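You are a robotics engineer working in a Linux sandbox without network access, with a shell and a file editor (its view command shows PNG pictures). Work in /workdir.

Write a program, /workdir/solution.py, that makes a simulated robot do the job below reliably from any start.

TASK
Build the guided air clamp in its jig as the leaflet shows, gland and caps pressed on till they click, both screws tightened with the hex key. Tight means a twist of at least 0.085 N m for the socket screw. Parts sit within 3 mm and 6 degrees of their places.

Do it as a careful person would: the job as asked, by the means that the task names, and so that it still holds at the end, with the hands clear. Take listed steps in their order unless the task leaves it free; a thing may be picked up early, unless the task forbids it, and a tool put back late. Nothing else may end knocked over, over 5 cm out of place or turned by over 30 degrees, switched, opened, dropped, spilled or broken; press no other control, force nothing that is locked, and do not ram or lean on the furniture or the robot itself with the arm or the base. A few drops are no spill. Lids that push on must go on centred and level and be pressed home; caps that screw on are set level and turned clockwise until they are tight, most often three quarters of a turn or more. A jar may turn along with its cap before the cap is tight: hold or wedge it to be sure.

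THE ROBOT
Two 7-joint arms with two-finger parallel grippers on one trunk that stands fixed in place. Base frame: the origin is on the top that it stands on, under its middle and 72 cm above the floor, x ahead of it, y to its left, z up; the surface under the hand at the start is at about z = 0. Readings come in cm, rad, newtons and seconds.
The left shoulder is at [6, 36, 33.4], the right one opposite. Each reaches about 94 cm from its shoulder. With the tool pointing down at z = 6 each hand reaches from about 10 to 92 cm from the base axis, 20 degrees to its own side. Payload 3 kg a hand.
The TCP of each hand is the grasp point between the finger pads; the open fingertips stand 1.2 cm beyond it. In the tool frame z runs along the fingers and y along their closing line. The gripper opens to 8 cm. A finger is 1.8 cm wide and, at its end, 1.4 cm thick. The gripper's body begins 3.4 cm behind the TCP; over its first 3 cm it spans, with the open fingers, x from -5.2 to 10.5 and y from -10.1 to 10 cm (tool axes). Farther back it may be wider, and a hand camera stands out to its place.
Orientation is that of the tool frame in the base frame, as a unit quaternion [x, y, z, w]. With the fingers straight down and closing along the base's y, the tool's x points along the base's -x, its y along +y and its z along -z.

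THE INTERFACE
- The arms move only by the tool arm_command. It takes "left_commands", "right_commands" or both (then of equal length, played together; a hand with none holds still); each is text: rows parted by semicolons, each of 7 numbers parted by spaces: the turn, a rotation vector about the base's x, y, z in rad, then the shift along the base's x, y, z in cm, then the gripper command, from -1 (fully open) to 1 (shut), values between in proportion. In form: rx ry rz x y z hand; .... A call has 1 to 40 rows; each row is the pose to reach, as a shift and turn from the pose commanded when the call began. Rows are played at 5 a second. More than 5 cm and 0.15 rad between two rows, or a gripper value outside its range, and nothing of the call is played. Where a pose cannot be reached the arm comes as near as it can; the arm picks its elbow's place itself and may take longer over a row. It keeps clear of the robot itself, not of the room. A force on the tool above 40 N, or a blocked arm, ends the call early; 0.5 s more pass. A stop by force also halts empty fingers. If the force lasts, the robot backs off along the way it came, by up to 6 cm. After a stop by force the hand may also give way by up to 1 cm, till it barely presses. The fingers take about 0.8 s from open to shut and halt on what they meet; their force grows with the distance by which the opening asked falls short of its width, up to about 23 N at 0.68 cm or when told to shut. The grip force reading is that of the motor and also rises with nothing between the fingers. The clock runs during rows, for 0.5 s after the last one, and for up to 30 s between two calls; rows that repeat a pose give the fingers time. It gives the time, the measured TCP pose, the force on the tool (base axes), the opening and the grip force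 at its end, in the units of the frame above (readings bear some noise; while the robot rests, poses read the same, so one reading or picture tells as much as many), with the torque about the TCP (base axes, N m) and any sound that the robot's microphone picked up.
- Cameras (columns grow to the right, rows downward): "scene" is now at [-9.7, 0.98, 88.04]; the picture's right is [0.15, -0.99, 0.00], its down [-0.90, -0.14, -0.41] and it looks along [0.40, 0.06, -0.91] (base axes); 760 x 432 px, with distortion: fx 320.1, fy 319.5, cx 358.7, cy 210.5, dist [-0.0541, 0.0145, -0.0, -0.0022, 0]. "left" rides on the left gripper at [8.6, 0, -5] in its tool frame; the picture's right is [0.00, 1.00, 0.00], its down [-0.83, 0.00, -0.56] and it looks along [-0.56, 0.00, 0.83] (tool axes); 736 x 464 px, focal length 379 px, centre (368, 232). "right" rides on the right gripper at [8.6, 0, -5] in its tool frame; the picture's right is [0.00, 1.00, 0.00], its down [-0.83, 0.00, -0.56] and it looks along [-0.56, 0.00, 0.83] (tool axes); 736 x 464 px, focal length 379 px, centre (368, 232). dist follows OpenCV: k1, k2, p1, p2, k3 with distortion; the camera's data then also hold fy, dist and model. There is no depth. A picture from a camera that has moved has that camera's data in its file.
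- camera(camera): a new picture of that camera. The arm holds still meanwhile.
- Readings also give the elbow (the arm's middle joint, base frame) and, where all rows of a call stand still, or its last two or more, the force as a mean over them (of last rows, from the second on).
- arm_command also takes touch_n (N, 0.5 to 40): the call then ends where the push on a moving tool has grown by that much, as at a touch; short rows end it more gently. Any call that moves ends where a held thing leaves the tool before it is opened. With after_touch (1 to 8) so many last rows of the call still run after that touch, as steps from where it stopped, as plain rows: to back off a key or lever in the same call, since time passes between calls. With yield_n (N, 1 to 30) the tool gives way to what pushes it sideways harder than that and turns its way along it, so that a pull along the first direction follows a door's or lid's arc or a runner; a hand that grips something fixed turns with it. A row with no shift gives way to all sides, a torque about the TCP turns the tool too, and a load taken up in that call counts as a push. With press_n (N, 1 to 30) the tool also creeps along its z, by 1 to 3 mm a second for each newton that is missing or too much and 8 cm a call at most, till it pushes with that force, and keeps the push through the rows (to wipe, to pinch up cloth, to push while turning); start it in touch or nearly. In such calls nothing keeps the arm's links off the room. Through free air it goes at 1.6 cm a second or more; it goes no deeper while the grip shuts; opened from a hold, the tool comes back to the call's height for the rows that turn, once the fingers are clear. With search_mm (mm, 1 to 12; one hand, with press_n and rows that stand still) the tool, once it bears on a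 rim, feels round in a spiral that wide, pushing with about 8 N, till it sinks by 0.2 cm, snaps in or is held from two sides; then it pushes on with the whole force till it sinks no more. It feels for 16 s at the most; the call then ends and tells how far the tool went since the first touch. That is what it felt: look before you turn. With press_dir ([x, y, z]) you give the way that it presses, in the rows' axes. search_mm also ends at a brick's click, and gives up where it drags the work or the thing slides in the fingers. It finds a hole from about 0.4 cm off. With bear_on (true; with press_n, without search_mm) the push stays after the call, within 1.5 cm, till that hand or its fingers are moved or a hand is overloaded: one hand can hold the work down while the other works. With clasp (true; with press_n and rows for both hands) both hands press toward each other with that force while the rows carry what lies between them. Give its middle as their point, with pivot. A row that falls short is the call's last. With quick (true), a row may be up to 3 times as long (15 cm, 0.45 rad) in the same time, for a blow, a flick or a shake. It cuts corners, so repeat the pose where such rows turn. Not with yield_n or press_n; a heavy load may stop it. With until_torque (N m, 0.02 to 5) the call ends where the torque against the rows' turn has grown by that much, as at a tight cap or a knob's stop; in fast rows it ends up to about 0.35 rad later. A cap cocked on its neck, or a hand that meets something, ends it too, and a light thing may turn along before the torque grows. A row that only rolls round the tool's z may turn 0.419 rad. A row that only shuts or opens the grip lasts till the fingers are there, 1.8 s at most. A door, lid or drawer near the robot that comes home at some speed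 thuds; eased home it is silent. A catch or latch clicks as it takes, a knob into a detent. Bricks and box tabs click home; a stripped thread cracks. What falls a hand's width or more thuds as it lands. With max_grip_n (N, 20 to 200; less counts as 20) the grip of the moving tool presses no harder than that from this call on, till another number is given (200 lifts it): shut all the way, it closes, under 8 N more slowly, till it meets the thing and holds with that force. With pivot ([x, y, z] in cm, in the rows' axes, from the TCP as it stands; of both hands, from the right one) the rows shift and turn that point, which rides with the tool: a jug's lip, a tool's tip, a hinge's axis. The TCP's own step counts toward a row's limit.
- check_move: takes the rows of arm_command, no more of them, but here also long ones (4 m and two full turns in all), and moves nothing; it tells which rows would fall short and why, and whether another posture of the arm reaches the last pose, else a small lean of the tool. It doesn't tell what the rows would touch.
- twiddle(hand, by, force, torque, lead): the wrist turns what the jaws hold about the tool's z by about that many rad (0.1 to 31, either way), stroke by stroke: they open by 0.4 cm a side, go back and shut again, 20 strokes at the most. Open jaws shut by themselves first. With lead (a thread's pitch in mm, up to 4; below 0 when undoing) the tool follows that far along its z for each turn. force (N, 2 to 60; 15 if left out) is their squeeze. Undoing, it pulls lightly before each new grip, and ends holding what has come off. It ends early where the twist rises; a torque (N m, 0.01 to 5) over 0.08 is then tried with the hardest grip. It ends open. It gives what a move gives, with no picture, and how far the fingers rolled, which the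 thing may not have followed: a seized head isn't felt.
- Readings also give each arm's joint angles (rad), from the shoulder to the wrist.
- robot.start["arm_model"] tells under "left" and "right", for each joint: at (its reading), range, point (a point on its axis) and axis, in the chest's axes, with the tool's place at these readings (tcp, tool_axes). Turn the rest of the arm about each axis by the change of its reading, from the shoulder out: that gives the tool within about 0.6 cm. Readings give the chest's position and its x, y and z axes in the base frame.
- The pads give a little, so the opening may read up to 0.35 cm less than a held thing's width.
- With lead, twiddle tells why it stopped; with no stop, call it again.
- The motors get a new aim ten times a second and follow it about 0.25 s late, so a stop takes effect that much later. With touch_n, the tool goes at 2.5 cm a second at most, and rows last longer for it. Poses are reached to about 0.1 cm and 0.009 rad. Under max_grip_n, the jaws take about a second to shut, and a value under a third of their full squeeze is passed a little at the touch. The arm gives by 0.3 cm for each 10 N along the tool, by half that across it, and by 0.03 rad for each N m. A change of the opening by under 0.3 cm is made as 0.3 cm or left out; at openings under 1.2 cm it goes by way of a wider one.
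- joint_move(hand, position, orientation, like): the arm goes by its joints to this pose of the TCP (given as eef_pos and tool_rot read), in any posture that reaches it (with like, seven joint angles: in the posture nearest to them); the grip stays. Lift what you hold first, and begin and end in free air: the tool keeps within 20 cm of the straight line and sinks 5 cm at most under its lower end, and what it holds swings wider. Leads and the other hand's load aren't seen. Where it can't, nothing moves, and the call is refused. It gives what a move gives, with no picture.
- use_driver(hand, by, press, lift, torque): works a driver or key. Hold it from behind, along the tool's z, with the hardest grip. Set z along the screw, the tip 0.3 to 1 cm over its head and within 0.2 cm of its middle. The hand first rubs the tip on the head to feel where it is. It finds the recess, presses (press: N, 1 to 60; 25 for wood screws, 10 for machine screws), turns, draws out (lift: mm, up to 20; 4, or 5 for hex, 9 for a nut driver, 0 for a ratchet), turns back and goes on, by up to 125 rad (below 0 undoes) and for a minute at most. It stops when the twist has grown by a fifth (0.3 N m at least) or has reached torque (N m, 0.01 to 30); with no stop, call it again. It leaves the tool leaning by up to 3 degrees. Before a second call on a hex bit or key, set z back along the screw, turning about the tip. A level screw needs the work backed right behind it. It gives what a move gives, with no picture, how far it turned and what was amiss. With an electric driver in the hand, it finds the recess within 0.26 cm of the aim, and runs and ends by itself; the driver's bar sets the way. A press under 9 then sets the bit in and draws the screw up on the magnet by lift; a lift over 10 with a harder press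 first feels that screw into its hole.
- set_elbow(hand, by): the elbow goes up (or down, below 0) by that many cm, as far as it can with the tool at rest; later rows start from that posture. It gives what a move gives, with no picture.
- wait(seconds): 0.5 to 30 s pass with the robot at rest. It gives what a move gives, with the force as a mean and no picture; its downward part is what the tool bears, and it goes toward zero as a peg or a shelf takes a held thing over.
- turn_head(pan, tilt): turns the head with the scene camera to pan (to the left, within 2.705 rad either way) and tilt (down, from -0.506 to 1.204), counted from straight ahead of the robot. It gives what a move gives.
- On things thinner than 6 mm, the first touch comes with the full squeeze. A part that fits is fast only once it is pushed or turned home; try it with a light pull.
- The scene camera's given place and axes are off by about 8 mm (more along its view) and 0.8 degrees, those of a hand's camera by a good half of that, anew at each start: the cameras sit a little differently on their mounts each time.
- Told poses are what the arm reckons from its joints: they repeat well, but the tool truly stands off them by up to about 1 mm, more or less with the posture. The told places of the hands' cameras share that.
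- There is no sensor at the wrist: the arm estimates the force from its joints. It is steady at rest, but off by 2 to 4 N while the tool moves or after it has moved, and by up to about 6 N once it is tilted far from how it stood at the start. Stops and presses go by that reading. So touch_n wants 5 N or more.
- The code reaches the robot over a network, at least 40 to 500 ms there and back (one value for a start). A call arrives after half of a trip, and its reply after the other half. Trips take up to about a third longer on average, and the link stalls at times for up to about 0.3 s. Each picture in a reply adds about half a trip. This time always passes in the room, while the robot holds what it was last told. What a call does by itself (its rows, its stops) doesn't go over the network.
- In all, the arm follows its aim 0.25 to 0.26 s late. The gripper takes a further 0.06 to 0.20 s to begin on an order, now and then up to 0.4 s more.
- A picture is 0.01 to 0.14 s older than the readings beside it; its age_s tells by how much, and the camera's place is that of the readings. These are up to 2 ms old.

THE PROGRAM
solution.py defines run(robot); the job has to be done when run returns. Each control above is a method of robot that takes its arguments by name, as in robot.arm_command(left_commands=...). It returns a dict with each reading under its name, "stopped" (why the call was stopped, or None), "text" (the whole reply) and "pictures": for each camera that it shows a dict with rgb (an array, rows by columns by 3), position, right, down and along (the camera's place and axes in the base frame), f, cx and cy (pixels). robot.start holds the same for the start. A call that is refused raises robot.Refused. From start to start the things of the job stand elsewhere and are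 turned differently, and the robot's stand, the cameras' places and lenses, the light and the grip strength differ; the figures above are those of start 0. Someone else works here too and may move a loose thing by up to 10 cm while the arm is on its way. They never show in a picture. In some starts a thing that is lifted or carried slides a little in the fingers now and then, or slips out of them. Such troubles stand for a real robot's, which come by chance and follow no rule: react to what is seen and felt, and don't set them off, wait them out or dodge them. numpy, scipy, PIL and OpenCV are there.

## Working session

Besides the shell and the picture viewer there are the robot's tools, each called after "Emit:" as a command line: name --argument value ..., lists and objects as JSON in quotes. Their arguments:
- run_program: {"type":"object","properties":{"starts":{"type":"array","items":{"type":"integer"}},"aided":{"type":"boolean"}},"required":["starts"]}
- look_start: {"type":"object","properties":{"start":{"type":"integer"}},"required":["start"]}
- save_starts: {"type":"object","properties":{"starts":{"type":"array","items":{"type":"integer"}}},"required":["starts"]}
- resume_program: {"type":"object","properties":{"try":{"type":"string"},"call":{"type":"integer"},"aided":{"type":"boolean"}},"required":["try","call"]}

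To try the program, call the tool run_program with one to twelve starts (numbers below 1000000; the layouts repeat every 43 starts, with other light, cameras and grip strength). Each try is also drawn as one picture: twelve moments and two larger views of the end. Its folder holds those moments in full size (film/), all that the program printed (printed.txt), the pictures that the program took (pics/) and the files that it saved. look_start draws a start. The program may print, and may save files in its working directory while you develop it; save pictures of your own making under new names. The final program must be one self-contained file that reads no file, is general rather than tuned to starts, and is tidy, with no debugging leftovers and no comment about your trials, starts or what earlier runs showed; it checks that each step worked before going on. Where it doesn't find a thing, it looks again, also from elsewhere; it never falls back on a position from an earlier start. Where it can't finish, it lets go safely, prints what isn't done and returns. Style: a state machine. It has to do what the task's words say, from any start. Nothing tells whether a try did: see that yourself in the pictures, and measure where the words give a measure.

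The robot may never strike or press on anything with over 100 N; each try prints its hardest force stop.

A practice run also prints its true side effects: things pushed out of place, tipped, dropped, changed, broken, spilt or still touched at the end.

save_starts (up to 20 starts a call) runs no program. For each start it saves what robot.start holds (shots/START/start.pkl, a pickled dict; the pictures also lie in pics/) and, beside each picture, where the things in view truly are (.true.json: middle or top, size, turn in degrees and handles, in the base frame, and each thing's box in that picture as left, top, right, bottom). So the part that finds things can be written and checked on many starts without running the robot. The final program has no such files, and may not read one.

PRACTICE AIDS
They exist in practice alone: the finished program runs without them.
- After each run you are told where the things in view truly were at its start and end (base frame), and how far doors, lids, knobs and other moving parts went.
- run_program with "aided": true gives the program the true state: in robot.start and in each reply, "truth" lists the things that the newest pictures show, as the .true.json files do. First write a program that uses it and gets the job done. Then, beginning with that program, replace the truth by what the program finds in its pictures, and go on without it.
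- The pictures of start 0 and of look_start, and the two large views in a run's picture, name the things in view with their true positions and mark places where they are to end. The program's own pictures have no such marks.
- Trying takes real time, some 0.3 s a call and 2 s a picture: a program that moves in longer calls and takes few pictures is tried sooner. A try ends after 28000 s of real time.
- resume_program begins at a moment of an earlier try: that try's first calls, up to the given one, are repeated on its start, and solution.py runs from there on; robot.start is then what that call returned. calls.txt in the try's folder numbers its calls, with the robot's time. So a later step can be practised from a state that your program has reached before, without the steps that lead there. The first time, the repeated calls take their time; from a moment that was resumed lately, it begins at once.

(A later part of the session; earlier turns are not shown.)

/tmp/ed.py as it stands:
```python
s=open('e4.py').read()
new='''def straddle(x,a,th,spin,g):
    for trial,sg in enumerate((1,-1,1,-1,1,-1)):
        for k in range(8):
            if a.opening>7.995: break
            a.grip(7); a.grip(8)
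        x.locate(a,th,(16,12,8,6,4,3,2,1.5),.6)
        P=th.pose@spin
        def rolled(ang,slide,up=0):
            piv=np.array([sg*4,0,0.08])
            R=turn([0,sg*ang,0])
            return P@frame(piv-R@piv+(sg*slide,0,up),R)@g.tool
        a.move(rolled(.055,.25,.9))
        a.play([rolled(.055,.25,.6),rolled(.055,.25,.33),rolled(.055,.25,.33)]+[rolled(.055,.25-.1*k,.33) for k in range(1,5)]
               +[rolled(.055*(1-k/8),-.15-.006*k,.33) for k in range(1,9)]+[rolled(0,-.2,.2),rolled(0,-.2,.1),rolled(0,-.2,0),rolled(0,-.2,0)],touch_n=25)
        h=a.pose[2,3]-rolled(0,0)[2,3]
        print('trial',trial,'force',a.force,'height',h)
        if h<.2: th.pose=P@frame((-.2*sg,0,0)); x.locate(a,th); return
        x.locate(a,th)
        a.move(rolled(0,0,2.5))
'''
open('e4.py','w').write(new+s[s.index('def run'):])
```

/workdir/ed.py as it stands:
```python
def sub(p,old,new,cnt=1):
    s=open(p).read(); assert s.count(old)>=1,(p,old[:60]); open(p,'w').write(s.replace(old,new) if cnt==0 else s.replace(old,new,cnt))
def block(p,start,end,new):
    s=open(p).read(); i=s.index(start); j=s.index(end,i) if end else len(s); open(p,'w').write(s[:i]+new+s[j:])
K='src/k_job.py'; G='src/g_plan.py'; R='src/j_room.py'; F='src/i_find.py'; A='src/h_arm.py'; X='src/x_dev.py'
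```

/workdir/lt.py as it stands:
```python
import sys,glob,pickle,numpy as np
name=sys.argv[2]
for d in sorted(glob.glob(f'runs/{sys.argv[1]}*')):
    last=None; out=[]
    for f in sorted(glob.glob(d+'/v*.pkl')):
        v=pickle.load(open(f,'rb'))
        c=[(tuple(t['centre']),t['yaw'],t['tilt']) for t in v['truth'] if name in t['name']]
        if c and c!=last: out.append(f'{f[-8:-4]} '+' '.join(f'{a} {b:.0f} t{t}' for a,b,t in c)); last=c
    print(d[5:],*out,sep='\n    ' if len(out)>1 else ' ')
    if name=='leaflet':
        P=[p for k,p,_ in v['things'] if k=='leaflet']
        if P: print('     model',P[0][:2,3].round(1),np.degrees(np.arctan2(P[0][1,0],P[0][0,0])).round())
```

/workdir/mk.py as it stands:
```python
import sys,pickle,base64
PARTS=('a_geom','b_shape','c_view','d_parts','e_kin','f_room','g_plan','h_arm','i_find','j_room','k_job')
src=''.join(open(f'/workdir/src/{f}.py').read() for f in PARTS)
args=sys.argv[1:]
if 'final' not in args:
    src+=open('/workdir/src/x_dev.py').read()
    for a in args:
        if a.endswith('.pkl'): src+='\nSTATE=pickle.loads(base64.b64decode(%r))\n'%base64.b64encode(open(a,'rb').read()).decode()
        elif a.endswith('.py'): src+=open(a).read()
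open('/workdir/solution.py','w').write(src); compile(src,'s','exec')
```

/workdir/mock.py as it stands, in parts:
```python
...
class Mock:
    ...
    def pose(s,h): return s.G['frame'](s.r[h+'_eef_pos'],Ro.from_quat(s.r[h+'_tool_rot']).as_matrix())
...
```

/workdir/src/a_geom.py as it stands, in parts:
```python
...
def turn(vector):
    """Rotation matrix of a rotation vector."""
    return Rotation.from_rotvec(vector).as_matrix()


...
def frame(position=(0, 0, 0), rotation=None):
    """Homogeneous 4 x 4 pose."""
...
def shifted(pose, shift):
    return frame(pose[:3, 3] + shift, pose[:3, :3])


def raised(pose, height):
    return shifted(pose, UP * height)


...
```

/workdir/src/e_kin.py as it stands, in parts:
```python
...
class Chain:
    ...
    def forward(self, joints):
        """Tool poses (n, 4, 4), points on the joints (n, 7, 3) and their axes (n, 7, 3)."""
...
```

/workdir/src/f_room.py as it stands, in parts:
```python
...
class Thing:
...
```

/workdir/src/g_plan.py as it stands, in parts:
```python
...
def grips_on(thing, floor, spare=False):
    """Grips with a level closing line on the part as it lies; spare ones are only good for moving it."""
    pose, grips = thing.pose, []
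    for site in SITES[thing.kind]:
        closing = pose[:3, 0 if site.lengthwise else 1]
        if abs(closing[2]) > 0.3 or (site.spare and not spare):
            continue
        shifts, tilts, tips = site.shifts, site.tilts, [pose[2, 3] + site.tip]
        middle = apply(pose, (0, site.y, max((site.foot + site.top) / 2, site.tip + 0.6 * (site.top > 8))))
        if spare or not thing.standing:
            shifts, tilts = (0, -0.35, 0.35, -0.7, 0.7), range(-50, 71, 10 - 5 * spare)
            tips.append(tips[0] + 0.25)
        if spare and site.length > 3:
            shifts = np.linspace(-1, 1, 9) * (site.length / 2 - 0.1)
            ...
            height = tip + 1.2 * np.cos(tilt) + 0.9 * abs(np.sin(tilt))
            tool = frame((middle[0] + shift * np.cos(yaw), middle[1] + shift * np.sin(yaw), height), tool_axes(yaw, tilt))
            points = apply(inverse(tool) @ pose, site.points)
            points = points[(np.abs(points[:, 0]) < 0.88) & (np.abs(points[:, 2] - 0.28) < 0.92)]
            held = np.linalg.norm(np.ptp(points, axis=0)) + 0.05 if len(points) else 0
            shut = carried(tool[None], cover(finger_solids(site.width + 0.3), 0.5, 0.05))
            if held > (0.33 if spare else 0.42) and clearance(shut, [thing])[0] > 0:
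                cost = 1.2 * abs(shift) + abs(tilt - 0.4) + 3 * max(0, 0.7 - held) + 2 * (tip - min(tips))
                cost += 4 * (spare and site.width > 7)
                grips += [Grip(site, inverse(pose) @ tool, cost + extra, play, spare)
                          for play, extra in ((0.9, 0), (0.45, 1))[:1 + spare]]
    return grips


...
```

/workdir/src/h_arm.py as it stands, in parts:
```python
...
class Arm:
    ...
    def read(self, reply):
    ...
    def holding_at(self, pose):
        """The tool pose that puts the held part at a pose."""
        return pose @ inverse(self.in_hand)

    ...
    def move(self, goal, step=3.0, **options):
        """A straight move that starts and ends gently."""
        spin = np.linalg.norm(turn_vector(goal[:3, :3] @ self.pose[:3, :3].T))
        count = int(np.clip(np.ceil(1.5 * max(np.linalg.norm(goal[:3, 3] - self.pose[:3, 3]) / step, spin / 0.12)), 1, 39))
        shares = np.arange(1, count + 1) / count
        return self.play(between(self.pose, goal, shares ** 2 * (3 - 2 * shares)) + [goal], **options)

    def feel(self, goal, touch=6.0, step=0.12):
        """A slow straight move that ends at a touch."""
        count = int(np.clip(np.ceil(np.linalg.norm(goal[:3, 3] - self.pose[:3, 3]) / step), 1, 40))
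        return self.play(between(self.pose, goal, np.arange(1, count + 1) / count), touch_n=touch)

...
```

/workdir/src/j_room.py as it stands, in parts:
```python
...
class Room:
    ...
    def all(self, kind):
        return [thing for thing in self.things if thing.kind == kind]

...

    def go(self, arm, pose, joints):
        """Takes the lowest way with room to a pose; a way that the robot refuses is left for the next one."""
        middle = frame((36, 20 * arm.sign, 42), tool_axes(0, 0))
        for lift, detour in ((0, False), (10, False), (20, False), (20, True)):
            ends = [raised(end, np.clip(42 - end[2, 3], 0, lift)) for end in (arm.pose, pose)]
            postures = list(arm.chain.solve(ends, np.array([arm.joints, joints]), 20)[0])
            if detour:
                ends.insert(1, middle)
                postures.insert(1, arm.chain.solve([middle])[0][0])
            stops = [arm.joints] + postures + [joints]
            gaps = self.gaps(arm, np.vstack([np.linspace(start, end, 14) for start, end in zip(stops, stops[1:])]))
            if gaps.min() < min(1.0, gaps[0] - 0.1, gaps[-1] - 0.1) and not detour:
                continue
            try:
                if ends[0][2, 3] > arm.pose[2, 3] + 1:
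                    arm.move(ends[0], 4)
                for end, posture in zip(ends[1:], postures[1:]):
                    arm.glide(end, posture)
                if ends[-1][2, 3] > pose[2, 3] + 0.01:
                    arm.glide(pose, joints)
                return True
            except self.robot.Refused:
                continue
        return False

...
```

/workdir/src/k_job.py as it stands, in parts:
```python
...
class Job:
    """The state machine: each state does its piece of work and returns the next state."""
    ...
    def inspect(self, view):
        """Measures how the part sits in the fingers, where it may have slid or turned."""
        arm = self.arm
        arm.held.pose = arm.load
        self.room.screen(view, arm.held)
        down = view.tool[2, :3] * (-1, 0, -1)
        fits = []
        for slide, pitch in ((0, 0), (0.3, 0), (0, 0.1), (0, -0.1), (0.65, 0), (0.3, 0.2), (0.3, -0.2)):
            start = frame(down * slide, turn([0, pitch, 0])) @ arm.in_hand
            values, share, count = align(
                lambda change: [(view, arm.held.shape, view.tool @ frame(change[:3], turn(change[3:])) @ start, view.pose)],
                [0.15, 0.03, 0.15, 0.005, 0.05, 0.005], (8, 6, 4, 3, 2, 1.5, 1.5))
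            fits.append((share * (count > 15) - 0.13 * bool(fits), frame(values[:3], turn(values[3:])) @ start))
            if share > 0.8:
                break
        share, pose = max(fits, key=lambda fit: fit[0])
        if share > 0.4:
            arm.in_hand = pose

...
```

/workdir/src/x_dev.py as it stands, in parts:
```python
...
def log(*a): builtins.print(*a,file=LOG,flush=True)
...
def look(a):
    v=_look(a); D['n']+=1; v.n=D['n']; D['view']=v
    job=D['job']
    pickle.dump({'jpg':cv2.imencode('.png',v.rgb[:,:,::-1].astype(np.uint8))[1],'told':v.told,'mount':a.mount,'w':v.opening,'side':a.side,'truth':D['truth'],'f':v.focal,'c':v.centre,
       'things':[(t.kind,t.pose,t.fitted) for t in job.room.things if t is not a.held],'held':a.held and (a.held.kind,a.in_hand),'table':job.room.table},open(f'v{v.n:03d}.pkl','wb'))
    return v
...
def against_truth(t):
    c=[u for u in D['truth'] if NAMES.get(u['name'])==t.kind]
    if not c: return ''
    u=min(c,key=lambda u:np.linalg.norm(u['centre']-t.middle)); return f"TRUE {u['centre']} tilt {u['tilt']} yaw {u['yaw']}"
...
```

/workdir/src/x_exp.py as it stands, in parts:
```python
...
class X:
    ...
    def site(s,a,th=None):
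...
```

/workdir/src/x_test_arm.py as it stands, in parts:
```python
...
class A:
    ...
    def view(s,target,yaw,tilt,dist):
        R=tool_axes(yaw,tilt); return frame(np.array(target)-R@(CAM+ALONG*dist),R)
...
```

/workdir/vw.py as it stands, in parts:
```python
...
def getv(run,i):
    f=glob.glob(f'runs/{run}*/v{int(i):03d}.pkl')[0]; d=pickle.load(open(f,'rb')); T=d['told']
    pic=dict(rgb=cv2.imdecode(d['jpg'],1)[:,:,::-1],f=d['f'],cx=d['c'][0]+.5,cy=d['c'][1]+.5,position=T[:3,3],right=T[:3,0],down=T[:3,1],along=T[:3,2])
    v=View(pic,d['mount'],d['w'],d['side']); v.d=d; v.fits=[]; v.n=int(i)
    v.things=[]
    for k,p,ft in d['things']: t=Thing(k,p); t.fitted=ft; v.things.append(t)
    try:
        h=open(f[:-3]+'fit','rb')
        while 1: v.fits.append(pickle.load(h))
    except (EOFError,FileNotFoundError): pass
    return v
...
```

```bash
cd /workdir && sed -n '/choose call 495/,/choose call 632/p' runs/039_start1/log.txt | cut -c1-150 | grep -v "alt" | awk '!/inspect/ || !seen[$2]++' | head -90
```

```text
choose call 495 t=957 screw
   PLAN screw left seat c1.3 tilt 40 from [19.23 -0.74  1.88] grip [ 0.4  -0.    4.25] w 1
grasp call 503 t=979 
      sight v93 [ 0.   -0.05 -0.  ] [ 0. -0.  0.] 0.63/81
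      sight v93 [ 0.   -0.05 -0.  ] [ 0. -0. -0.] 0.64/81
      [3 ] z=4.26 err [0.   0.   0.01] f [0.7, -1.0, 1.1] w 0.84   
insert call 511 t=993 
      inspect v94 [0.   0.02 0.  ] [-0.1  0.8 -0.1] 0.52/52
      measure_work v94 [-0.01 -0.01  0.08] [-0.1  0.4  0. ] 0.68/465
      [16 touch_=6] z=9.61 err [-0.05 -0.06  0.81] f [-2.1, -3.1, -0.4] w 0.84 stopped in row 12 (left hand): the force on the tool changed  
      height 0.81
insert call 516 t=1002 
      inspect v95 [ 0.   -0.    0.02] [ 0.  -0.5 -0. ] 0.72/25
      measure_work v95 [-0.04 -0.01  0.14] [0.  0.3 0.3] 0.69/503
      [16 touch_=6] z=9.59 err [-0.   -0.03  0.72] f [-1.6, -0.6, -0.5] w 0.84 stopped in row 12 (left hand): the force on the tool changed  
      height 0.73
insert call 521 t=1010 
      inspect v96 [-0.01 -0.    0.01] [ 0.  -0.2 -0. ] 0.76/25
      measure_work v96 [-0.03 -0.02  0.12] [-0.   0.3  0.3] 0.69/500
      [17 touch_=6] z=9.55 err [-0.01 -0.02  0.7 ] f [-1.8, -1.5, -0.4] w 0.84 stopped in row 13 (left hand): the force on the tool changed  
      height 0.70
PRINT Trouble: the screw does not go in.
back_off call 526 t=1017 
put_back call 527 t=1019 
set_down call 529 t=1022 
      inspect v97 [-0.02  0.01  0.07] [-0.  -0.3 -0. ] 0.96/27
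      [15 touch_=6] z=5.34 err [-0.05 -0.09  1.06] f [1.2, -1.6, 2.5] w 0.84 stopped in row 8 (left hand): the force on the tool changed   
      [10 press_=10 search=3] z=3.60 err [-0.22  0.14 -1.74] f [3.0, -4.3, 10.2] w 0.84   
      height -1.04
      [3 ] z=6.31 err [-0.21  0.17 -0.29] f [0.8, -1.1, 1.0] w 1.85   
      sight v98 [0.12 0.09 0.  ] [-0.  0. -0.] 0.28/47
      sight v98 [0.31 0.05 0.  ] [-0.  0. -0.] 0.40/48
search call 538 t=1054 
      REFUSED joint_move it found no way there; nothing moved
   SEEK screw [19.03 -0.74  1.87] -> (array([19.33, -0.98,  0.4 ]), 'tilt', 86, 'TRUE [19.4, -0.9, 0.4] tilt 85 yaw 48.0') v105
choose call 562 t=1099 screw
   PLAN screw left seat c1.7 tilt 40 from [ 30.3  -33.53   1.88] grip [0.4  0.   4.25] w 1
grasp call 571 t=1123 
      sight v107 [-0.03  0.14  0.  ] [-0. -0.  0.] 0.46/82
      sight v107 [-0.02  0.15 -0.  ] [-0.  0.  0.] 0.48/82
      [3 ] z=4.25 err [0.   0.01 0.  ] f [0.3, -0.9, 1.4] w 0.86   
insert call 579 t=1138 
      inspect v108 [ 0.    0.02 -0.01] [-0.1  0.1 -0.1] 0.67/52
      measure_work v108 [ 0.03 -0.01 -0.  ] [ 0.2 -0.1  0.8] 0.50/458
      measure_work v108 [ 0.04 -0.01 -0.  ] [ 0.2 -0.1  0.8] 0.50/458
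      height 0.01
check_seat call 585 t=1150 
      measure_work v109 [ 0.02 -0.01  0.02] [ 0.1 -0.1  0.9] 0.53/442
      measure_work v109 [ 0.02 -0.01  0.01] [ 0.1 -0.1  0.9] 0.54/442
      seen_in_seat v109 [-0.05 -0.03  0.03] [] 0.48/56
      seen_in_seat v109 [-0.01 -0.   -0.  ] [] 0.36/56
      SEAT screw None v109
      measure_work v110 [ 0.06 -0.05 -0.04] [ 0.  -0.1  0.4] 0.68/775
      seen_in_seat v110 [-0.05 -0.01 -0.05] [] 0.79/57
      seen_in_seat v110 [-0.14 -0.   -0.16] [] 0.77/57
      SEAT screw -0.05 v110
choose call 590 t=1157 screw
   PLAN screw right seat c4.2 tilt -20 from [19.33 -0.98  0.4 ] grip [1.05 0.   3.21] w 1
grasp call 598 t=1177 
      sight v112 [ 0.14 -0.16 -0.  ] [-0.9 -0.9  0.8] 0.75/89
      [3 ] z=1.58 err [-0.01 -0.01  0.  ] f [1.6, 0.0, 0.7] w 0.84   
insert call 606 t=1192 
      inspect v113 [-0.06 -0.02  0.  ] [ 0.   0.3 -0. ] 0.75/57
      measure_work v113 [ 0.05 -0.08 -0.02] [-0.  -0.1  0.8] 0.64/691
      measure_work v113 [ 0.04 -0.08 -0.01] [-0.   0.   0.8] 0.64/701
      [17 touch_=6] z=8.94 err [ 0.   -0.02  1.58] f [-0.2, -3.6, 3.2] w 0.84 stopped in row 4 (right hand): the force on the tool changed  
      height 1.58
insert call 611 t=1200 
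      inspect v114 [-0.03 -0.    0.03] [-0.  -0.3 -0.1] 0.78/55
      measure_work v114 [ 0.06 -0.07  0.  ] [0.1 0.  0.8] 0.64/700
      measure_work v114 [ 0.06 -0.07  0.01] [0.1 0.1 0.9] 0.64/700
      [17 touch_=6] z=8.94 err [-0.03  0.04  1.52] f [0.4, -2.1, 1.3] w 0.84 stopped in row 4 (right hand): the force on the tool changed  
      height 1.52
insert call 616 t=1206 
      inspect v115 [-0.03  0.    0.03] [-0.  -0.3 -0.1] 0.76/55
      measure_work v115 [ 0.08 -0.1  -0.02] [ 0.1 -0.   0.8] 0.64/702
      measure_work v115 [ 0.07 -0.1  -0.01] [0.1 0.1 0.9] 0.65/703
      [16 touch_=6] z=8.95 err [0.01 0.02 0.88] f [1.1, -4.9, 2.5] w 0.84 stopped in row 11 (right hand): the force on the tool change  
      height 0.89
PRINT Trouble: the screw does not go in.
back_off call 621 t=1214 
put_back call 622 t=1216 
set_down call 624 t=1219 
      inspect v116 [0.11 0.01 0.08] [-0.  -1.6 -0. ] 0.77/52
      [15 touch_=6] z=1.56 err [-0.03  0.03  0.19] f [1.3, 0.2, -0.4] w 0.84 stopped in row 15 (right hand): the force on the tool change  
      height -0.14
      sight v117 [-0.07  0.01 -0.  ] [-0.  -0.1 -1.9] 0.30/92
      sight v117 [ 0.47 -0.42 -0.  ] [-0.9 -1.   0.9] 0.71/90
choose call 632 t=1234 screw
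```

```bash
cd /workdir && sed -n '/choose call 350/,$p' runs/039_start25/log.txt | cut -c1-150 | head -30; python lt.py 039_start25 seal; python lt.py 039_start25 screw | tail -8; python vw.py 039_start25 73,74,75,76 "(0,0,736,464)" .5
```

```text
choose call 350 t=685 seal
   PLAN seal right aside [ 34. -36.   0.] c9.0 tilt 15 from [ 51.41 -29.99   0.33] grip [0.   0.35 1.47] w 7.97
grasp call 353 t=691 
      sight v74 [-0.   -0.09 -0.02] [ 0.   0.  -0.1] 0.96/196
set_down call 361 t=707 
      inspect v75 [-0.01 -0.02  0.07] [ 0.1  0.4 -0. ] 0.92/181
      [16 touch_=6] z=1.39 err [-0.02  0.03  0.25] f [-0.2, 0.8, -0.2] w 7.9 stopped in row 16 (right hand): the force on the tool change  
      height -0.10
      sight v76 [-0.   -0.02 -0.  ] [ 0.  -0.  -0.5] 0.01/196
      sight v76 [ 0.17 -0.01  0.  ] [ 0.  -0.  -1.2] 0.04/196
search call 370 t=725 
   SEEK seal [ 33.98 -35.96   0.33] -> None v109
choose call 454 t=861 seal
give_up call 454 t=861 
PRINT Not done: fit the seal, fit the block, fit the screw, fit the screw, tighten a screw, tighten a screw, put the key back.
END 862.6
039_start25
    v001 (51.4, -30.0, 0.4) 105 t0
    v075 (33.9, -35.9, 2.9) 60 t0
    v076 (37.4, -38.0, 2.4) 60 t0
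    v077 (38.3, -38.3, 24.9) 45 t9
    v078 (55.4, -58.7, 16.8) 0 t8
    v079 (50.9, -47.8, 19.1) 45 t9
    v080 (43.7, -60.2, 16.9) 45 t9
    v081 (38.3, -30.3, 24.8) 45 t8
    v082 (52.3, -39.7, 0.7) -54 t15
    v095 (39.5, 1.8, 1.9) -92 t0 (50.1, -40.9, 0.4) 101 t85
    v096 (39.5, 1.8, 1.9) -92 t0
    v098 (39.5, 1.8, 1.9) -92 t0 (50.1, -40.9, 0.4) 101 t85
    v099 (39.5, 1.8, 1.9) -92 t0
    v100 (39.5, 1.8, 1.9) -92 t0 (50.1, -40.9, 0.4) 101 t85
    v101 (39.5, 1.8, 1.9) -92 t0
    v108 (39.5, 1.8, 1.9) -92 t0 (50.1, -40.9, 0.4) 101 t85
    v109 (39.5, 1.8, 1.9) -92 t0
```

View /workdir/v/a.png

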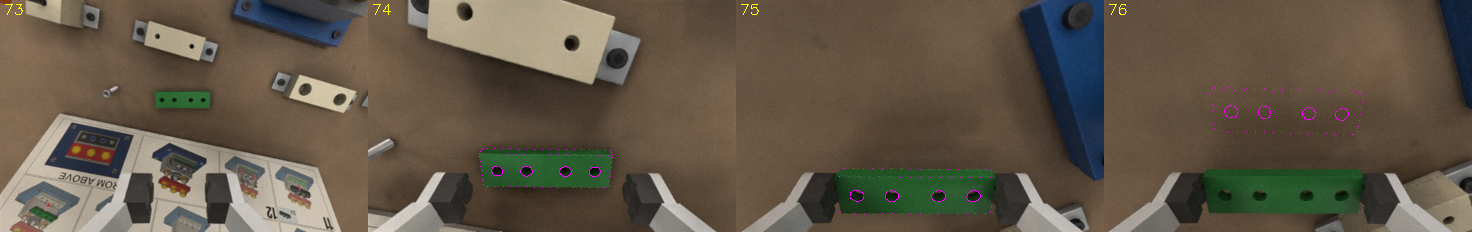

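```bash
cd /workdir && python vw.py 039_start1 94,95,96,113,114,115 "(218,130,518,464)" 1.3; python lt.py 039_start1 screw | sed -n 1,40p | tail -22;  python lt.py 039_start1 "port block" | tail -4
```

```text
    v098 (19.4, -0.9, 0.4) 48 t85
    v099 (30.3, -33.4, 1.9) 77 t0 (19.4, -0.9, 0.4) 48 t85
    v108 (31.7, -3.1, 8.4) 137 t1 (19.4, -0.9, 0.4) 48 t85
    v109 (31.8, -3.1, 4.8) 130 t0 (19.4, -0.9, 0.4) 48 t85
    v113 (31.8, -3.1, 4.8) 130 t0 (31.7, 2.9, 8.1) 57 t0
    v114 (31.8, -3.1, 4.8) 130 t0 (31.7, 2.9, 8.3) 58 t1
    v116 (31.8, -3.1, 4.8) 130 t0 (19.6, -1.3, 3.0) 47 t89
    v117 (31.8, -3.1, 4.8) 130 t0 (19.7, -1.2, 0.4) 47 t86
    v119 (19.7, -1.2, 0.4) 47 t86
    v120 (21.7, -0.9, 3.0) 60 t88
    v121 (21.6, -0.9, 0.4) 59 t86
    v122 (31.8, -3.1, 4.8) 130 t0 (21.6, -0.9, 0.4) 59 t86
    v123 (21.6, -0.9, 0.4) 59 t86
    v124 (21.7, -0.9, 3.0) 59 t87
    v125 (21.6, -1.0, 0.4) 58 t86
    v126 (31.8, -3.1, 4.8) 130 t0 (21.6, -1.0, 0.4) 58 t86
    v127 (21.6, -1.0, 0.4) 58 t86
    v128 (21.7, -0.9, 2.9) 59 t85
    v129 (21.7, -1.0, 0.4) 59 t86
039_start10
    v001 (38.8, -20.1, 1.9) 127 t0 (32.0, 3.7, 1.9) 169 t0
    v002 (32.0, 3.7, 1.9) 169 t0
    v090 (17.6, 5.1, 7.5) 90 t0
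    v091 (21.7, 5.1, 5.2) 90 t0
    v095 (21.6, 5.1, 5.2) 90 t0
    v105 (21.7, 5.1, 5.2) 89 t0
```

View /workdir/v/a.png

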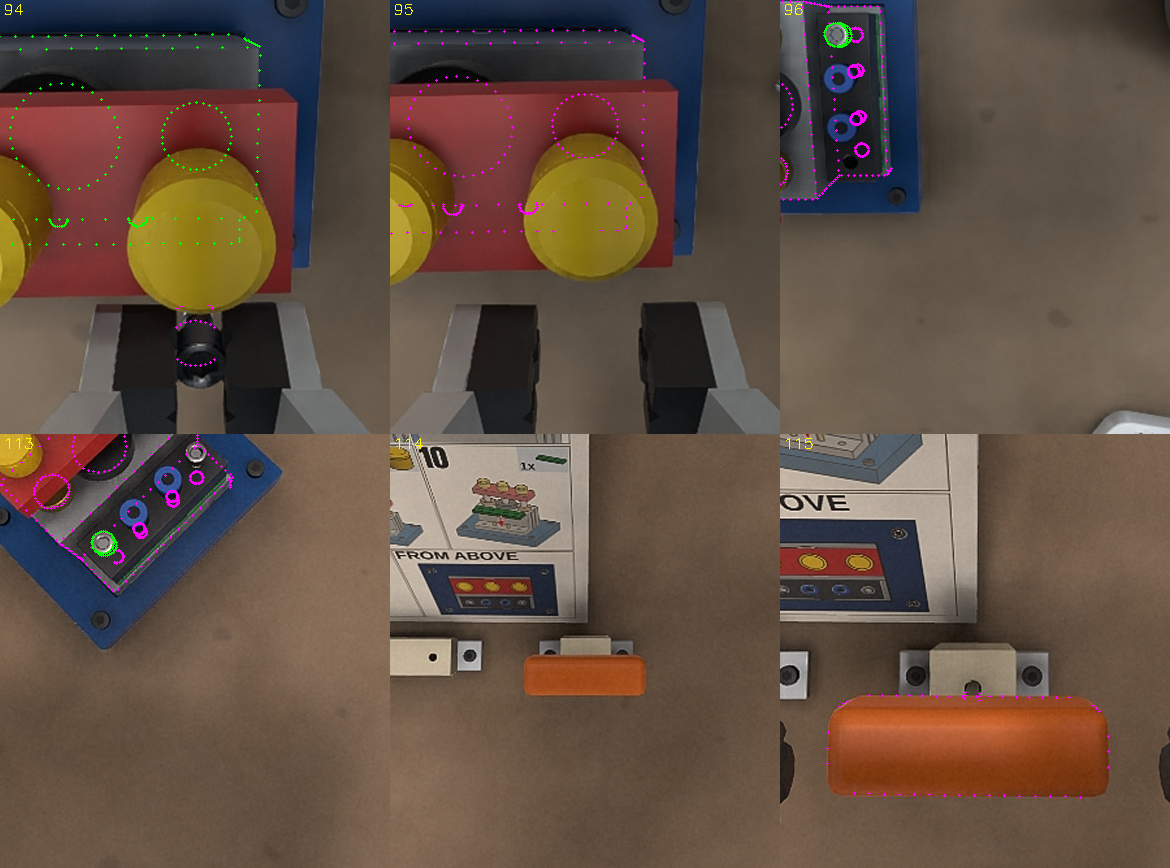

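```bash
cd /workdir && sed -i "s|f=glob.glob(f'runs/{run}\*/v{int(i):03d}.pkl')\[0\]|f=sorted(glob.glob(f'runs/{run}*/v{int(i):03d}.pkl'),key=len)[0]|" vw.py && sed -i "s|for d in sorted(glob.glob(f'runs/{sys.argv\[1\]}\*')):|for d in glob.glob(f'runs/{sys.argv[1]}') or sorted(glob.glob(f'runs/{sys.argv[1]}*')):|" lt.py && python vw.py 039_start1 94,95,113,115 "(228,130,508,464)" 1.3; python lt.py 039_start1 screw | sed -n 1,40p | grep -E "v09[3-7]";  python lt.py 039_start1 "port block" | tail -4;  python lt.py 039_start1 "cylinder" | tail -4
```

```text
    v094 (31.8, -3.0, 8.5) -99 t2
    v095 (32.2, -3.0, 9.0) -99 t12
    v096 (32.2, -3.0, 9.0) -98 t14
    v097 (18.9, -0.3, 4.9) 37 t14
    v087 (19.9, -10.0, 1.5) -31 t0
    v090 (27.6, 0.0, 7.6) 90 t0
    v091 (31.7, -0.1, 5.2) 90 t0
    v098 (31.8, 0.0, 5.2) 89 t0
    v046 (33.7, -0.1, 3.8) -90 t0
    v050 (33.7, 0.0, 3.8) -90 t0
    v054 (33.7, -0.1, 3.8) -90 t0
    v098 (33.8, -0.1, 3.8) -90 t0
```

View /workdir/v/a.png

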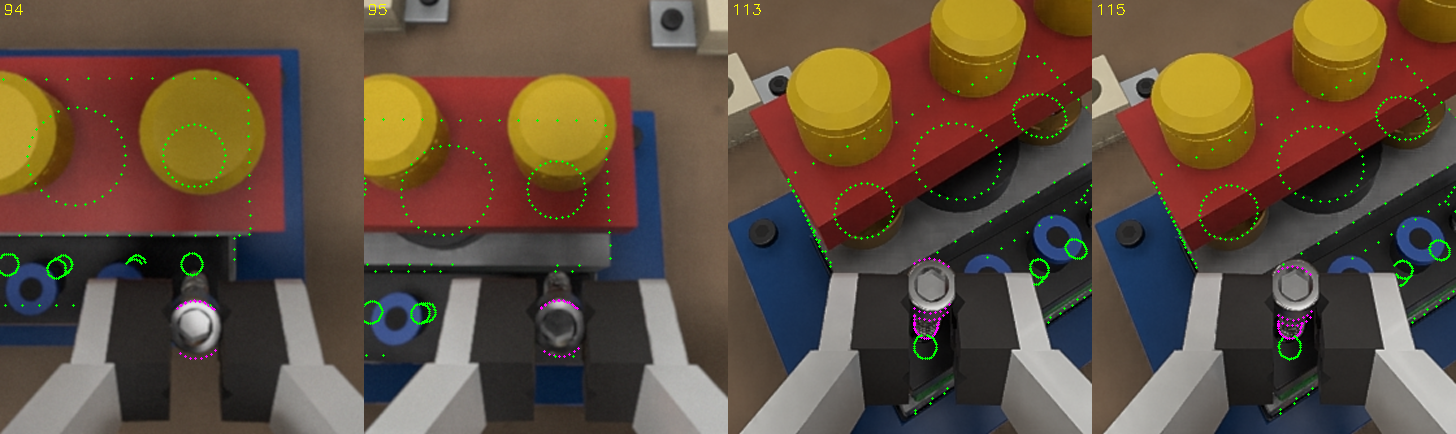

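```bash
cd /workdir && cat > /tmp/p.py <<'EOF'
exec(open('ed.py').read())
sub(R,'''            gaps = self.gaps(arm, np.vstack([np.linspace(start, end, 14) for start, end in zip(stops, stops[1:])]))
            if gaps.min() < min(1.0, gaps[0] - 0.1, gaps[-1] - 0.1) and not detour:
                continue
''','''            if not detour and not self.roomy(arm, stops):
                continue
''')
sub(R,'''    def go(self, arm, pose, joints):''','''    def roomy(self, arm, stops):
        """Whether the way through the postures keeps well off all things, except where it starts and ends."""
        path = np.vstack([np.linspace(start, end, 2 + int(np.abs(end - start).max() / 0.02))
                          for start, end in zip(stops, stops[1:])])
        gaps, track = self.gaps(arm, path), arm.chain.forward(path)[0][:, :3, 3]
        needs = [gaps[end] - 0.2 + 0.15 * np.linalg.norm(track - track[end], axis=1) for end in (0, -1)]
        return (gaps > np.minimum(np.minimum(*needs), 2.7)).all()

    def go(self, arm, pose, joints):''')
sub(K,'''            fits.append((share * (count > 15) - 0.13 * bool(fits), frame(values[:3], turn(values[3:])) @ start))
''','''            expected = expected or max(count, 30)
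            fits.append((share * min(1, count / expected) - 0.13 * bool(fits), frame(values[:3], turn(values[3:])) @ start))
''')
sub(K,'''        down = view.tool[2, :3] * (-1, 0, -1)
        fits = []
''','''        down = view.tool[2, :3] * (-1, 0, -1)
        fits, expected = [], 0
''')
sub(G,'''if abs(closing[2]) > 0.3 or (site.spare and not spare):''','''if abs(closing[2]) > 0.3 or (site.width > 7 if spare else site.spare):''')
sub(G,'''                cost += 4 * (spare and site.width > 7)
''','')
EOF
python /tmp/p.py; cat > e1.py <<'EOF'

def lower(job,part,lead,slack,beyond=.35):
    arm=job.arm; goal=arm.holding_at(part); log('yaw',np.degrees(np.arctan2(-goal[0,1],goal[1,1])))
    top=raised(goal,lead+.25); arm.move(top)
    for dy in (0,.07,-.07,.14,-.14,.21,-.21):
        row=[]
        for dx in (-.21,-.14,-.07,0,.07,.14,.21):
            p=shifted(top,(dx,dy,0)); arm.move(p)
            Arm.play=_play; arm.feel(raised(p,-1.0),5,.08); Arm.play=play
            row.append('%5.2f'%(arm.pose[2,3]-goal[2,3])); arm.move(raised(arm.pose,p[2,3]-arm.pose[2,3]))
        arm.look(); log('GRID dy',dy,*row,against_truth(Thing('screw',arm.load)))
    raise SystemExit
Job.lower=lower
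EOF
python mk.py runs/039_start1/s0495.pkl e1.py
```

```text
(no output)
```

Emit:
resume_program --try "039_start1" --call 495 --aided true

```text
start 1: the program ran to its end; ended at 1249 s after 173 calls; force stops 0; side effects: block screw is still touched; picture: runs/041_start1/film.png
truly, at the start (base frame, cm): cylinder body middle [46.3, -2.7, 3.0], turned 21.0 degrees; piston middle [20.0, 19.3, 5.2], turned -90.0 degrees; bumper ring middle [21.8, 3.6, 0.5], turned 123.0 degrees; guide bush middle [31.7, -10.3, 1.3], turned 44.0 degrees; guide rod middle [44.0, 25.5, 5.6], turned -90.0 degrees; guide bush middle [22.5, 24.3, 1.3], turned 51.0 degrees; guide rod middle [44.0, 19.5, 5.6], turned -90.0 degrees; push plate middle [33.2, -22.1, 0.6], turned 154.0 degrees; seal plate middle [22.8, -20.4, 0.4], turned -8.0 degrees; port block middle [12.7, -1.8, 1.5], turned 1.0 degrees; rod gland middle [35.4, 21.0, 0.9], turned -52.0 degrees; lock cap middle [28.4, 19.9, 0.8], turned 30.0 degrees; lock cap middle [52.2, 6.9, 0.8], turned -94.0 degrees; lock cap middle [29.1, -15.5, 0.8], turned 87.0 degrees; tee handle hex key middle [44.0, -27.0, 7.5], turned -90.0 degrees; leaflet middle [65.8, 3.4, 13.3], turned -93.0 degrees
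truly, at the end (base frame, cm): cylinder body middle [33.7, -0.1, 3.8], turned -90.0 degrees; push plate middle [35.0, -0.1, 10.4], turned -90.0 degrees; port block middle [31.8, -0.1, 5.2], turned 91.0 degrees; lock cap middle [35.1, -3.0, 11.8], turned -15.0 degrees; lock cap middle [35.1, 2.9, 11.8], turned -50.0 degrees; lock cap middle [35.0, 0.0, 11.8], turned 121.0 degrees; socket screw middle [31.8, -3.2, 7.7], turned -97.0 degrees; tee handle hex key middle [44.0, -27.0, 7.5], turned -90.0 degrees; leaflet middle [65.8, 3.4, 13.3], turned -93.0 degrees
```

```bash
cd /workdir && cut -c1-200 runs/041_start1/log.txt
```

```text
choose call 0 t=0 screw
   PLAN screw left seat c1.3 tilt 40 from [19.23 -0.74  1.88] grip [ 0.4  -0.    4.25] w 1
      SWING left to [50.5 33.4 28.8] at [50.56, 33.46, 28.84] like [ 0.02  0.01 -0.03  2.13  0.14  1.45  0.16] got [-0.47  0.02  0.47  2.12  0.13  1.45  0.17] None
grasp call 8 t=978 
      sight v2 [ 0.02 -0.06 -0.  ] [-0.  0.  0.] 0.76/82
      [3 ] z=4.26 err [ 0.   -0.01  0.01] f [0.9, -1.3, 1.8] w 0.84   
insert call 16 t=992 
      inspect v3 [0.02 0.01 0.02] [-0.   0.3 -0. ] 0.69/52
      inspect v3 [-0.03  0.01 -0.05] [-0.   0.6 -0. ] 0.58/53
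      inspect v3 [-0.01 -0.01 -0.01] [ 0.  -1.1  0. ] 0.59/58
      inspect v3 [ 0.01 -0.01  0.01] [ 0.  -2.9  0. ] 0.59/34
      inspect v3 [-0.04  0.   -0.08] [-0.   0.2 -0. ] 0.57/54
      inspect v3 [-0.05 -0.01 -0.11] [0.  3.3 0. ] 0.42/62
      inspect v3 [ 0.   -0.01  0.01] [ 0.  -0.4  0. ] 0.67/27
      measure_work v3 [-0.01 -0.02  0.09] [-0.   0.6 -0. ] 0.70/481
yaw 179.63775839317518
GRID dy 0  1.26  1.22  0.55  0.59  0.55  1.24  1.26 TRUE [31.9, -3.1, 7.7] tilt 1 yaw -98.0
GRID dy 0.07  1.25  0.57  0.49  0.54  0.45  0.50  1.24 TRUE [31.9, -2.9, 7.7] tilt 2 yaw -98.0
GRID dy -0.07  1.22  0.53  0.59  0.59  0.61  0.53  1.23 TRUE [31.9, -3.1, 7.7] tilt 2 yaw -98.0
GRID dy 0.14  1.26  1.22  1.23  1.23  1.24  1.24  1.22 TRUE [31.9, -2.9, 7.7] tilt 2 yaw -97.0
GRID dy -0.14  1.24  1.21  0.57  0.61  0.58  0.61  0.54 TRUE [31.9, -3.2, 7.7] tilt 3 yaw -97.0
GRID dy 0.21  1.23  1.21  1.22  1.22  1.23  1.23  1.26 TRUE [31.9, -2.8, 7.7] tilt 2 yaw -97.0
GRID dy -0.21  1.24  1.24  1.25  1.21  1.23  1.21  0.51 TRUE [31.8, -3.2, 7.7] tilt 3 yaw -97.0
```

```bash
cd /workdir && sed -n '/roll -0.04/,$p' runs/039_start17/log.txt | cut -c1-150 | tail -22; python lt.py 039_start17 key | tail -5; python vw.py 039_start17 105,106,107,108 "(0,0,736,464)" .5; cat src/i_find.py
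```

```text
      roll -0.04 T 0.42
      roll -0.04 T 0.39
      roll -0.04 T 0.44
      roll 0.14 T -0.08
      depth 4.93
next_with_key call 568 t=1005 
aim_key call 569 t=1006 
      [13 ] z=21.74 err [-0.09 -0.1   0.05] f [-0.5, 0.6, -0.9] w 0.0 stopped in row 11 (left hand): the held thing left the tool;  
note_drop call 571 t=1010 
PRINT The key slipped out of the fingers.
back_off call 571 t=1010 
search call 572 t=1011 
   SEEK key [14.6   7.96  7.03] -> (array([ 2.65, -0.42,  0.42]), 'tilt', 70, '') v108
choose call 581 t=1021 key
give_up call 581 t=1021 
PRINT Not done: put the key back, tighten a screw, put the key back.
END 1023.6
039_start17 v004 (34.0, -22.0, 7.5) -90 t0


# ---------------------------------------------------------- finding things

UNSEEN, TABLE, GREY, CREAM, BLUE, GREEN, RED, ORANGE, BRONZE, YELLOW = range(10)
# Logarithms of red over green and of blue over green, counted from the table's.
HUES = [(TABLE, 0, 0), (TABLE, 0.04, -0.1), (GREY, -0.17, 0.21), (GREY, -0.09, 0.12), (CREAM, -0.12, 0.055),
        (CREAM, -0.09, 0.015), (BLUE, -0.55, 0.62), (GREEN, -0.7, -0.38), (RED, 0.75, 0.08), (ORANGE, 0.42, -0.4),
        (ORANGE, 0.54, -0.7), (BRONZE, 0.1, -0.42), (BRONZE, 0.25, -0.65), (YELLOW, 0.02, -1.0)]
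PAINTS = {"jig": [BLUE], "body": [GREY], "block": [GREY, BLUE], "plate": [RED], "seal": [GREEN], "gland": [GREY],
          "piston": [GREY], "ring": [ORANGE], "cap": [YELLOW], "bush": [BRONZE], "screw": [GREY], "rod": [GREY],
          "key": [ORANGE], "leaflet": [GREY, CREAM], "rod rack": [CREAM], "bush rack": [CREAM], "screw rack": [CREAM],
          "key holder": [CREAM]}
# How a part can come to rest: its roll about its own x, in degrees.
ROLLS = {"body": (0, 90, -90, 180), "piston": (0, 95.5), "ring": (0, 90), "gland": (0, 180, 90, 63),
         "bush": (0, 180, 90, 78.5), "rod": (0, 90), "plate": (0, 90), "cap": (0, 180, 90), "seal": (0,),
         "block": (0, 90, 180), "screw": (0, 180, 86.3), "key": (87,)}


def colours(view):
    """The colour class of each pixel."""
    if view.labels is not None:
        return view.labels
    logs = np.log(view.smooth + 6)
    values = np.dstack([logs[..., 0] - logs[..., 1], logs[..., 2] - logs[..., 1], logs.mean(2)])
    sample = values[::4, ::4].reshape(-1, 3)
    brown = (np.abs(sample[:, :2] - (0.19, -0.2)) < 0.12).all(1)
    values -= np.median(sample[brown], 0) if brown.sum() > 200 else (0.19, -0.2, np.median(sample[:, 2]))
    gaps = [(values[..., 0] - a) ** 2 + (values[..., 1] - b) ** 2 for _, a, b in HUES]
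    labels = np.array([hue[0] for hue in HUES], np.uint8)[np.argmin(gaps, 0)]
    labels[(values[..., 2] < -0.75) & np.isin(labels, (TABLE, CREAM))] = GREY
    view.labels = labels
    return labels


def outlines(view, corner_sets, pose):
    """The polygon that each convex solid covers in the picture."""
    polygons = []
    to_camera = inverse(view.pose) @ pose
    for corners in corner_sets:
        local = apply(to_camera, corners)
        ahead = local[:, 2] > 2
        if ahead.any() and not ahead.all():
            front, back = local[ahead][:, None], local[~ahead][None]
            cuts = front + (back - front) * (front[..., 2:] - 2) / (front[..., 2:] - back[..., 2:])
            local = np.vstack([local[ahead], cuts.reshape(-1, 3)])
        if ahead.any():
            pixels = local[:, :2] / local[:, 2:] * view.focal + view.centre
            polygons.append(cv2.convexHull(pixels.astype(np.float32))[:, 0])
    return polygons


def fill(size, polygons, origin=(0, 0), grow=0):
    mask = np.zeros(tuple(size[::-1]), np.uint8)
    for polygon in polygons:
        points = np.round((polygon - origin) * 8).astype(np.int32)
        cv2.fillConvexPoly(mask, points, 1, cv2.LINE_8, 3)
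        if grow:
            cv2.polylines(mask, [points], True, 1, 2 * grow, cv2.LINE_8, 3)
    return mask.view(bool)


def table_outline(views):
    """The corners of the largest stretch of table that the views show."""
    grid = np.stack(np.meshgrid(np.arange(-20, 100, 0.5), np.arange(-100, 100, 0.5), 0.0), -1)[:, :, 0]
    brown = np.zeros(grid.shape[:2], np.uint8)
    for view in views:
        brown |= cv2.remap(colours(view), view.project(grid).astype(np.float32), None, cv2.INTER_NEAREST) == TABLE
    _, parts, stats, _ = cv2.connectedComponentsWithStats(cv2.morphologyEx(brown, cv2.MORPH_OPEN, np.ones((7, 7), np.uint8)))
    points = grid[parts == 1 + stats[1:, cv2.CC_STAT_AREA].argmax()]
    return points[cv2.convexHull(points[:, :2].astype(np.float32), returnPoints=False)[:, 0]]


def unexplained(view, things, table):
    """The view's colour classes on the table, without the fingers and the known things."""
    labels = colours(view) * fill(view.size, outlines(view, [table], np.eye(4)))
    fingers = [solid_corners(solid) for solid in finger_solids(view.opening)]
    fingers += [solid_corners(box(0, side * (view.opening / 2 + 2.2), 2.4, 2.6, -5, -2)) for side in (-1, 1)]
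    labels[fill(view.size, outlines(view, fingers, view.tool), grow=8)] = UNSEEN
    for thing in things:
        small = thing.shape.height < 15 and thing.kind in PAINTS
        mask = fill(view.size, outlines(view, thing.shape.hulls, thing.pose), grow=3 if small else 6)
        if small:
            paints = PAINTS[thing.kind]
            blends = [GREY, CREAM] + [colour for colour in (ORANGE, BRONZE) if paints[0] >= RED]
            mask[mask] = np.isin(labels[mask], paints + blends)
        labels[mask] = UNSEEN
    return labels


def painted(kind, pose):
    """The solids that show a thing's colour; upright chrome mirrors the table."""
    corners = SHAPES[kind].hulls
    if kind in ("piston", "rod"):
        return corners if pose[2, 2] < 0.7 else corners[:1]
    return corners[:1] if kind == "key" or PAINTS[kind] == [CREAM] else corners


class Finder:
    """Matches the silhouette of one kind of thing with the pixels of its colour in some views."""

    def __init__(self, kind, views, things, table):
        self.kind, self.shape, self.things, self.layers = kind, SHAPES[kind], things, []
        for view in views:
            labels = unexplained(view, things, table)
            own = np.isin(labels, PAINTS[kind]).view(np.uint8)
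            own = cv2.morphologyEx(own, cv2.MORPH_OPEN, np.ones((3, 3), np.uint8)).view(bool)
            against = labels == TABLE if kind == "leaflet" else labels != UNSEEN
            self.layers.append((view, own, own | against))
        self.total = sum(np.count_nonzero(own) for _, own, _ in self.layers) + 1

    def tally(self, pose):
        """Pixels of its colour in the silhouette, pixels seen there, those just outside, and its area."""
        counts = np.zeros(4)
        for view, own, seen in self.layers:
            polygons = outlines(view, painted(self.kind, pose), pose)
            if not polygons:
                continue
            grow = max(2, round(0.6 * view.focal / np.linalg.norm(view.pose[:3, 3] - pose[:3, 3])))
            points = np.vstack(polygons)
            low = np.clip(points.min(0) - grow, 0, view.size).astype(int)
            high = np.clip(points.max(0) + grow + 2, 0, view.size).astype(int)
            if (high > low).all():
                window = np.s_[low[1]:high[1], low[0]:high[0]]
                inner, outer = fill(high - low, polygons, low), fill(high - low, polygons, low, grow)
                hits = np.count_nonzero(own[window] & inner)
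                counts[:3] += hits, np.count_nonzero(seen[window] & inner), np.count_nonzero(own[window] & outer) - hits
                counts[3] = max(counts[3], cv2.contourArea(max(polygons, key=cv2.contourArea)))
        return counts

    def score(self, pose):
        hits, seen, outside, area = self.tally(pose)
        if self.kind == "leaflet":
            return hits / (seen - hits + self.total)
        return hits / (max(seen, 0.7 * area) + outside + 10)

    def climb(self, pose, step, freedoms):
        """The best match near a pose; freedoms 0 to 2 are shifts along the base's axes, 3 to 5 turns about them."""
        best, middle = self.score(pose), UP * self.shape.height / 2
        lever = max(self.shape.radius, self.shape.height / 2 * (pose[2, 2] < 0.7), 1.5)
        moves = np.eye(6)[list(freedoms)] / (1, 1, 1, lever, lever, lever)
        while step > 0.08 and best > 0:
            before = best
            for move in np.vstack([moves, -moves]):
                trial = nudge(pose, move * step, middle)
                score = self.score(trial)
                if score > best:
                    best, pose = score, trial
            if best == before:
                step /= 2
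        return best, pose

    def rays(self):
        """Views and pixels at the middles of patches of the thing's colour."""
        for view, own, _ in self.layers:
            scale = view.focal / view.pose[2, 3]
            girth = min(self.shape.solids[0][2][:2]) * scale
            count, _, stats, middles = cv2.connectedComponentsWithStats(own.view(np.uint8))
            for area, middle in zip(stats[1:, cv2.CC_STAT_AREA], middles[1:]):
                if 0.6 * girth ** 2 < area < 25 * (scale * max(self.shape.radius, self.shape.height / 2)) ** 2:
                    yield view, middle

    def search(self, rolls=(0,), levels=(0,), near=None, reach=25):
        """Matches (score, pose) all over the views, the best first."""
        found, rays = [], list(self.rays())
        for roll in rolls:
            rest = resting(self.kind, roll)
            centre = apply(rest, np.vstack(painted(self.kind, rest))).mean(0)
            turns = self.kind not in ROUNDS or roll % 180 != 0
            yaws = np.arange(0, np.pi * (1 + (self.kind == "body" or roll % 180 != 0)), np.pi / 8) if turns else [0]
            starts, seeds = [], []
            for view, pixel in rays:
                for level in levels:
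                    seed = view.on_level(pixel, level + centre[2])
                    if (near is None or np.hypot(*(seed - near)[:2]) < reach) \
                            and (len(levels) == 1 or abs(floor_at(seed, self.things) - level) < 0.2) \
                            and all(np.linalg.norm(seed - other) > 0.7 for other in seeds):
                        seeds.append(seed)
                        poses = [upright(*seed[:2], level, yaw) @ shifted(rest, -centre * (1, 1, 0)) for yaw in yaws]
                        starts += sorted(((self.score(pose), pose) for pose in poses), key=lambda match: -match[0])[:2]
            starts.sort(key=lambda match: -match[0])
            found += [self.climb(pose, 0.7, (0, 1, 5)[:2 + turns]) for _, pose in starts[:6]]
        return sorted(found, key=lambda match: -match[0])


def distinct(matches):
    """The matches, the best first, without those that repeat a better one."""
    kept = []
    for score, pose in sorted(matches, key=lambda match: -match[0]):
        if all(np.abs(pose[:3, 2:] - other[:3, 2:]).max() > 0.25 for _, other in kept):
            kept.append((score, pose))
    return kept


def find_leaflet(views, things, table):
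    """The leaflet is by far the largest pale thing on the table; it faces the robot."""
    finder = Finder("leaflet", views, things, table)
    starts = [upright(x, y, 0, -np.pi / 2) for x in range(40, 80, 6) for y in range(-40, 41, 10)]
    return finder.climb(max(starts, key=finder.score), 3.0, (0, 1, 5))
```

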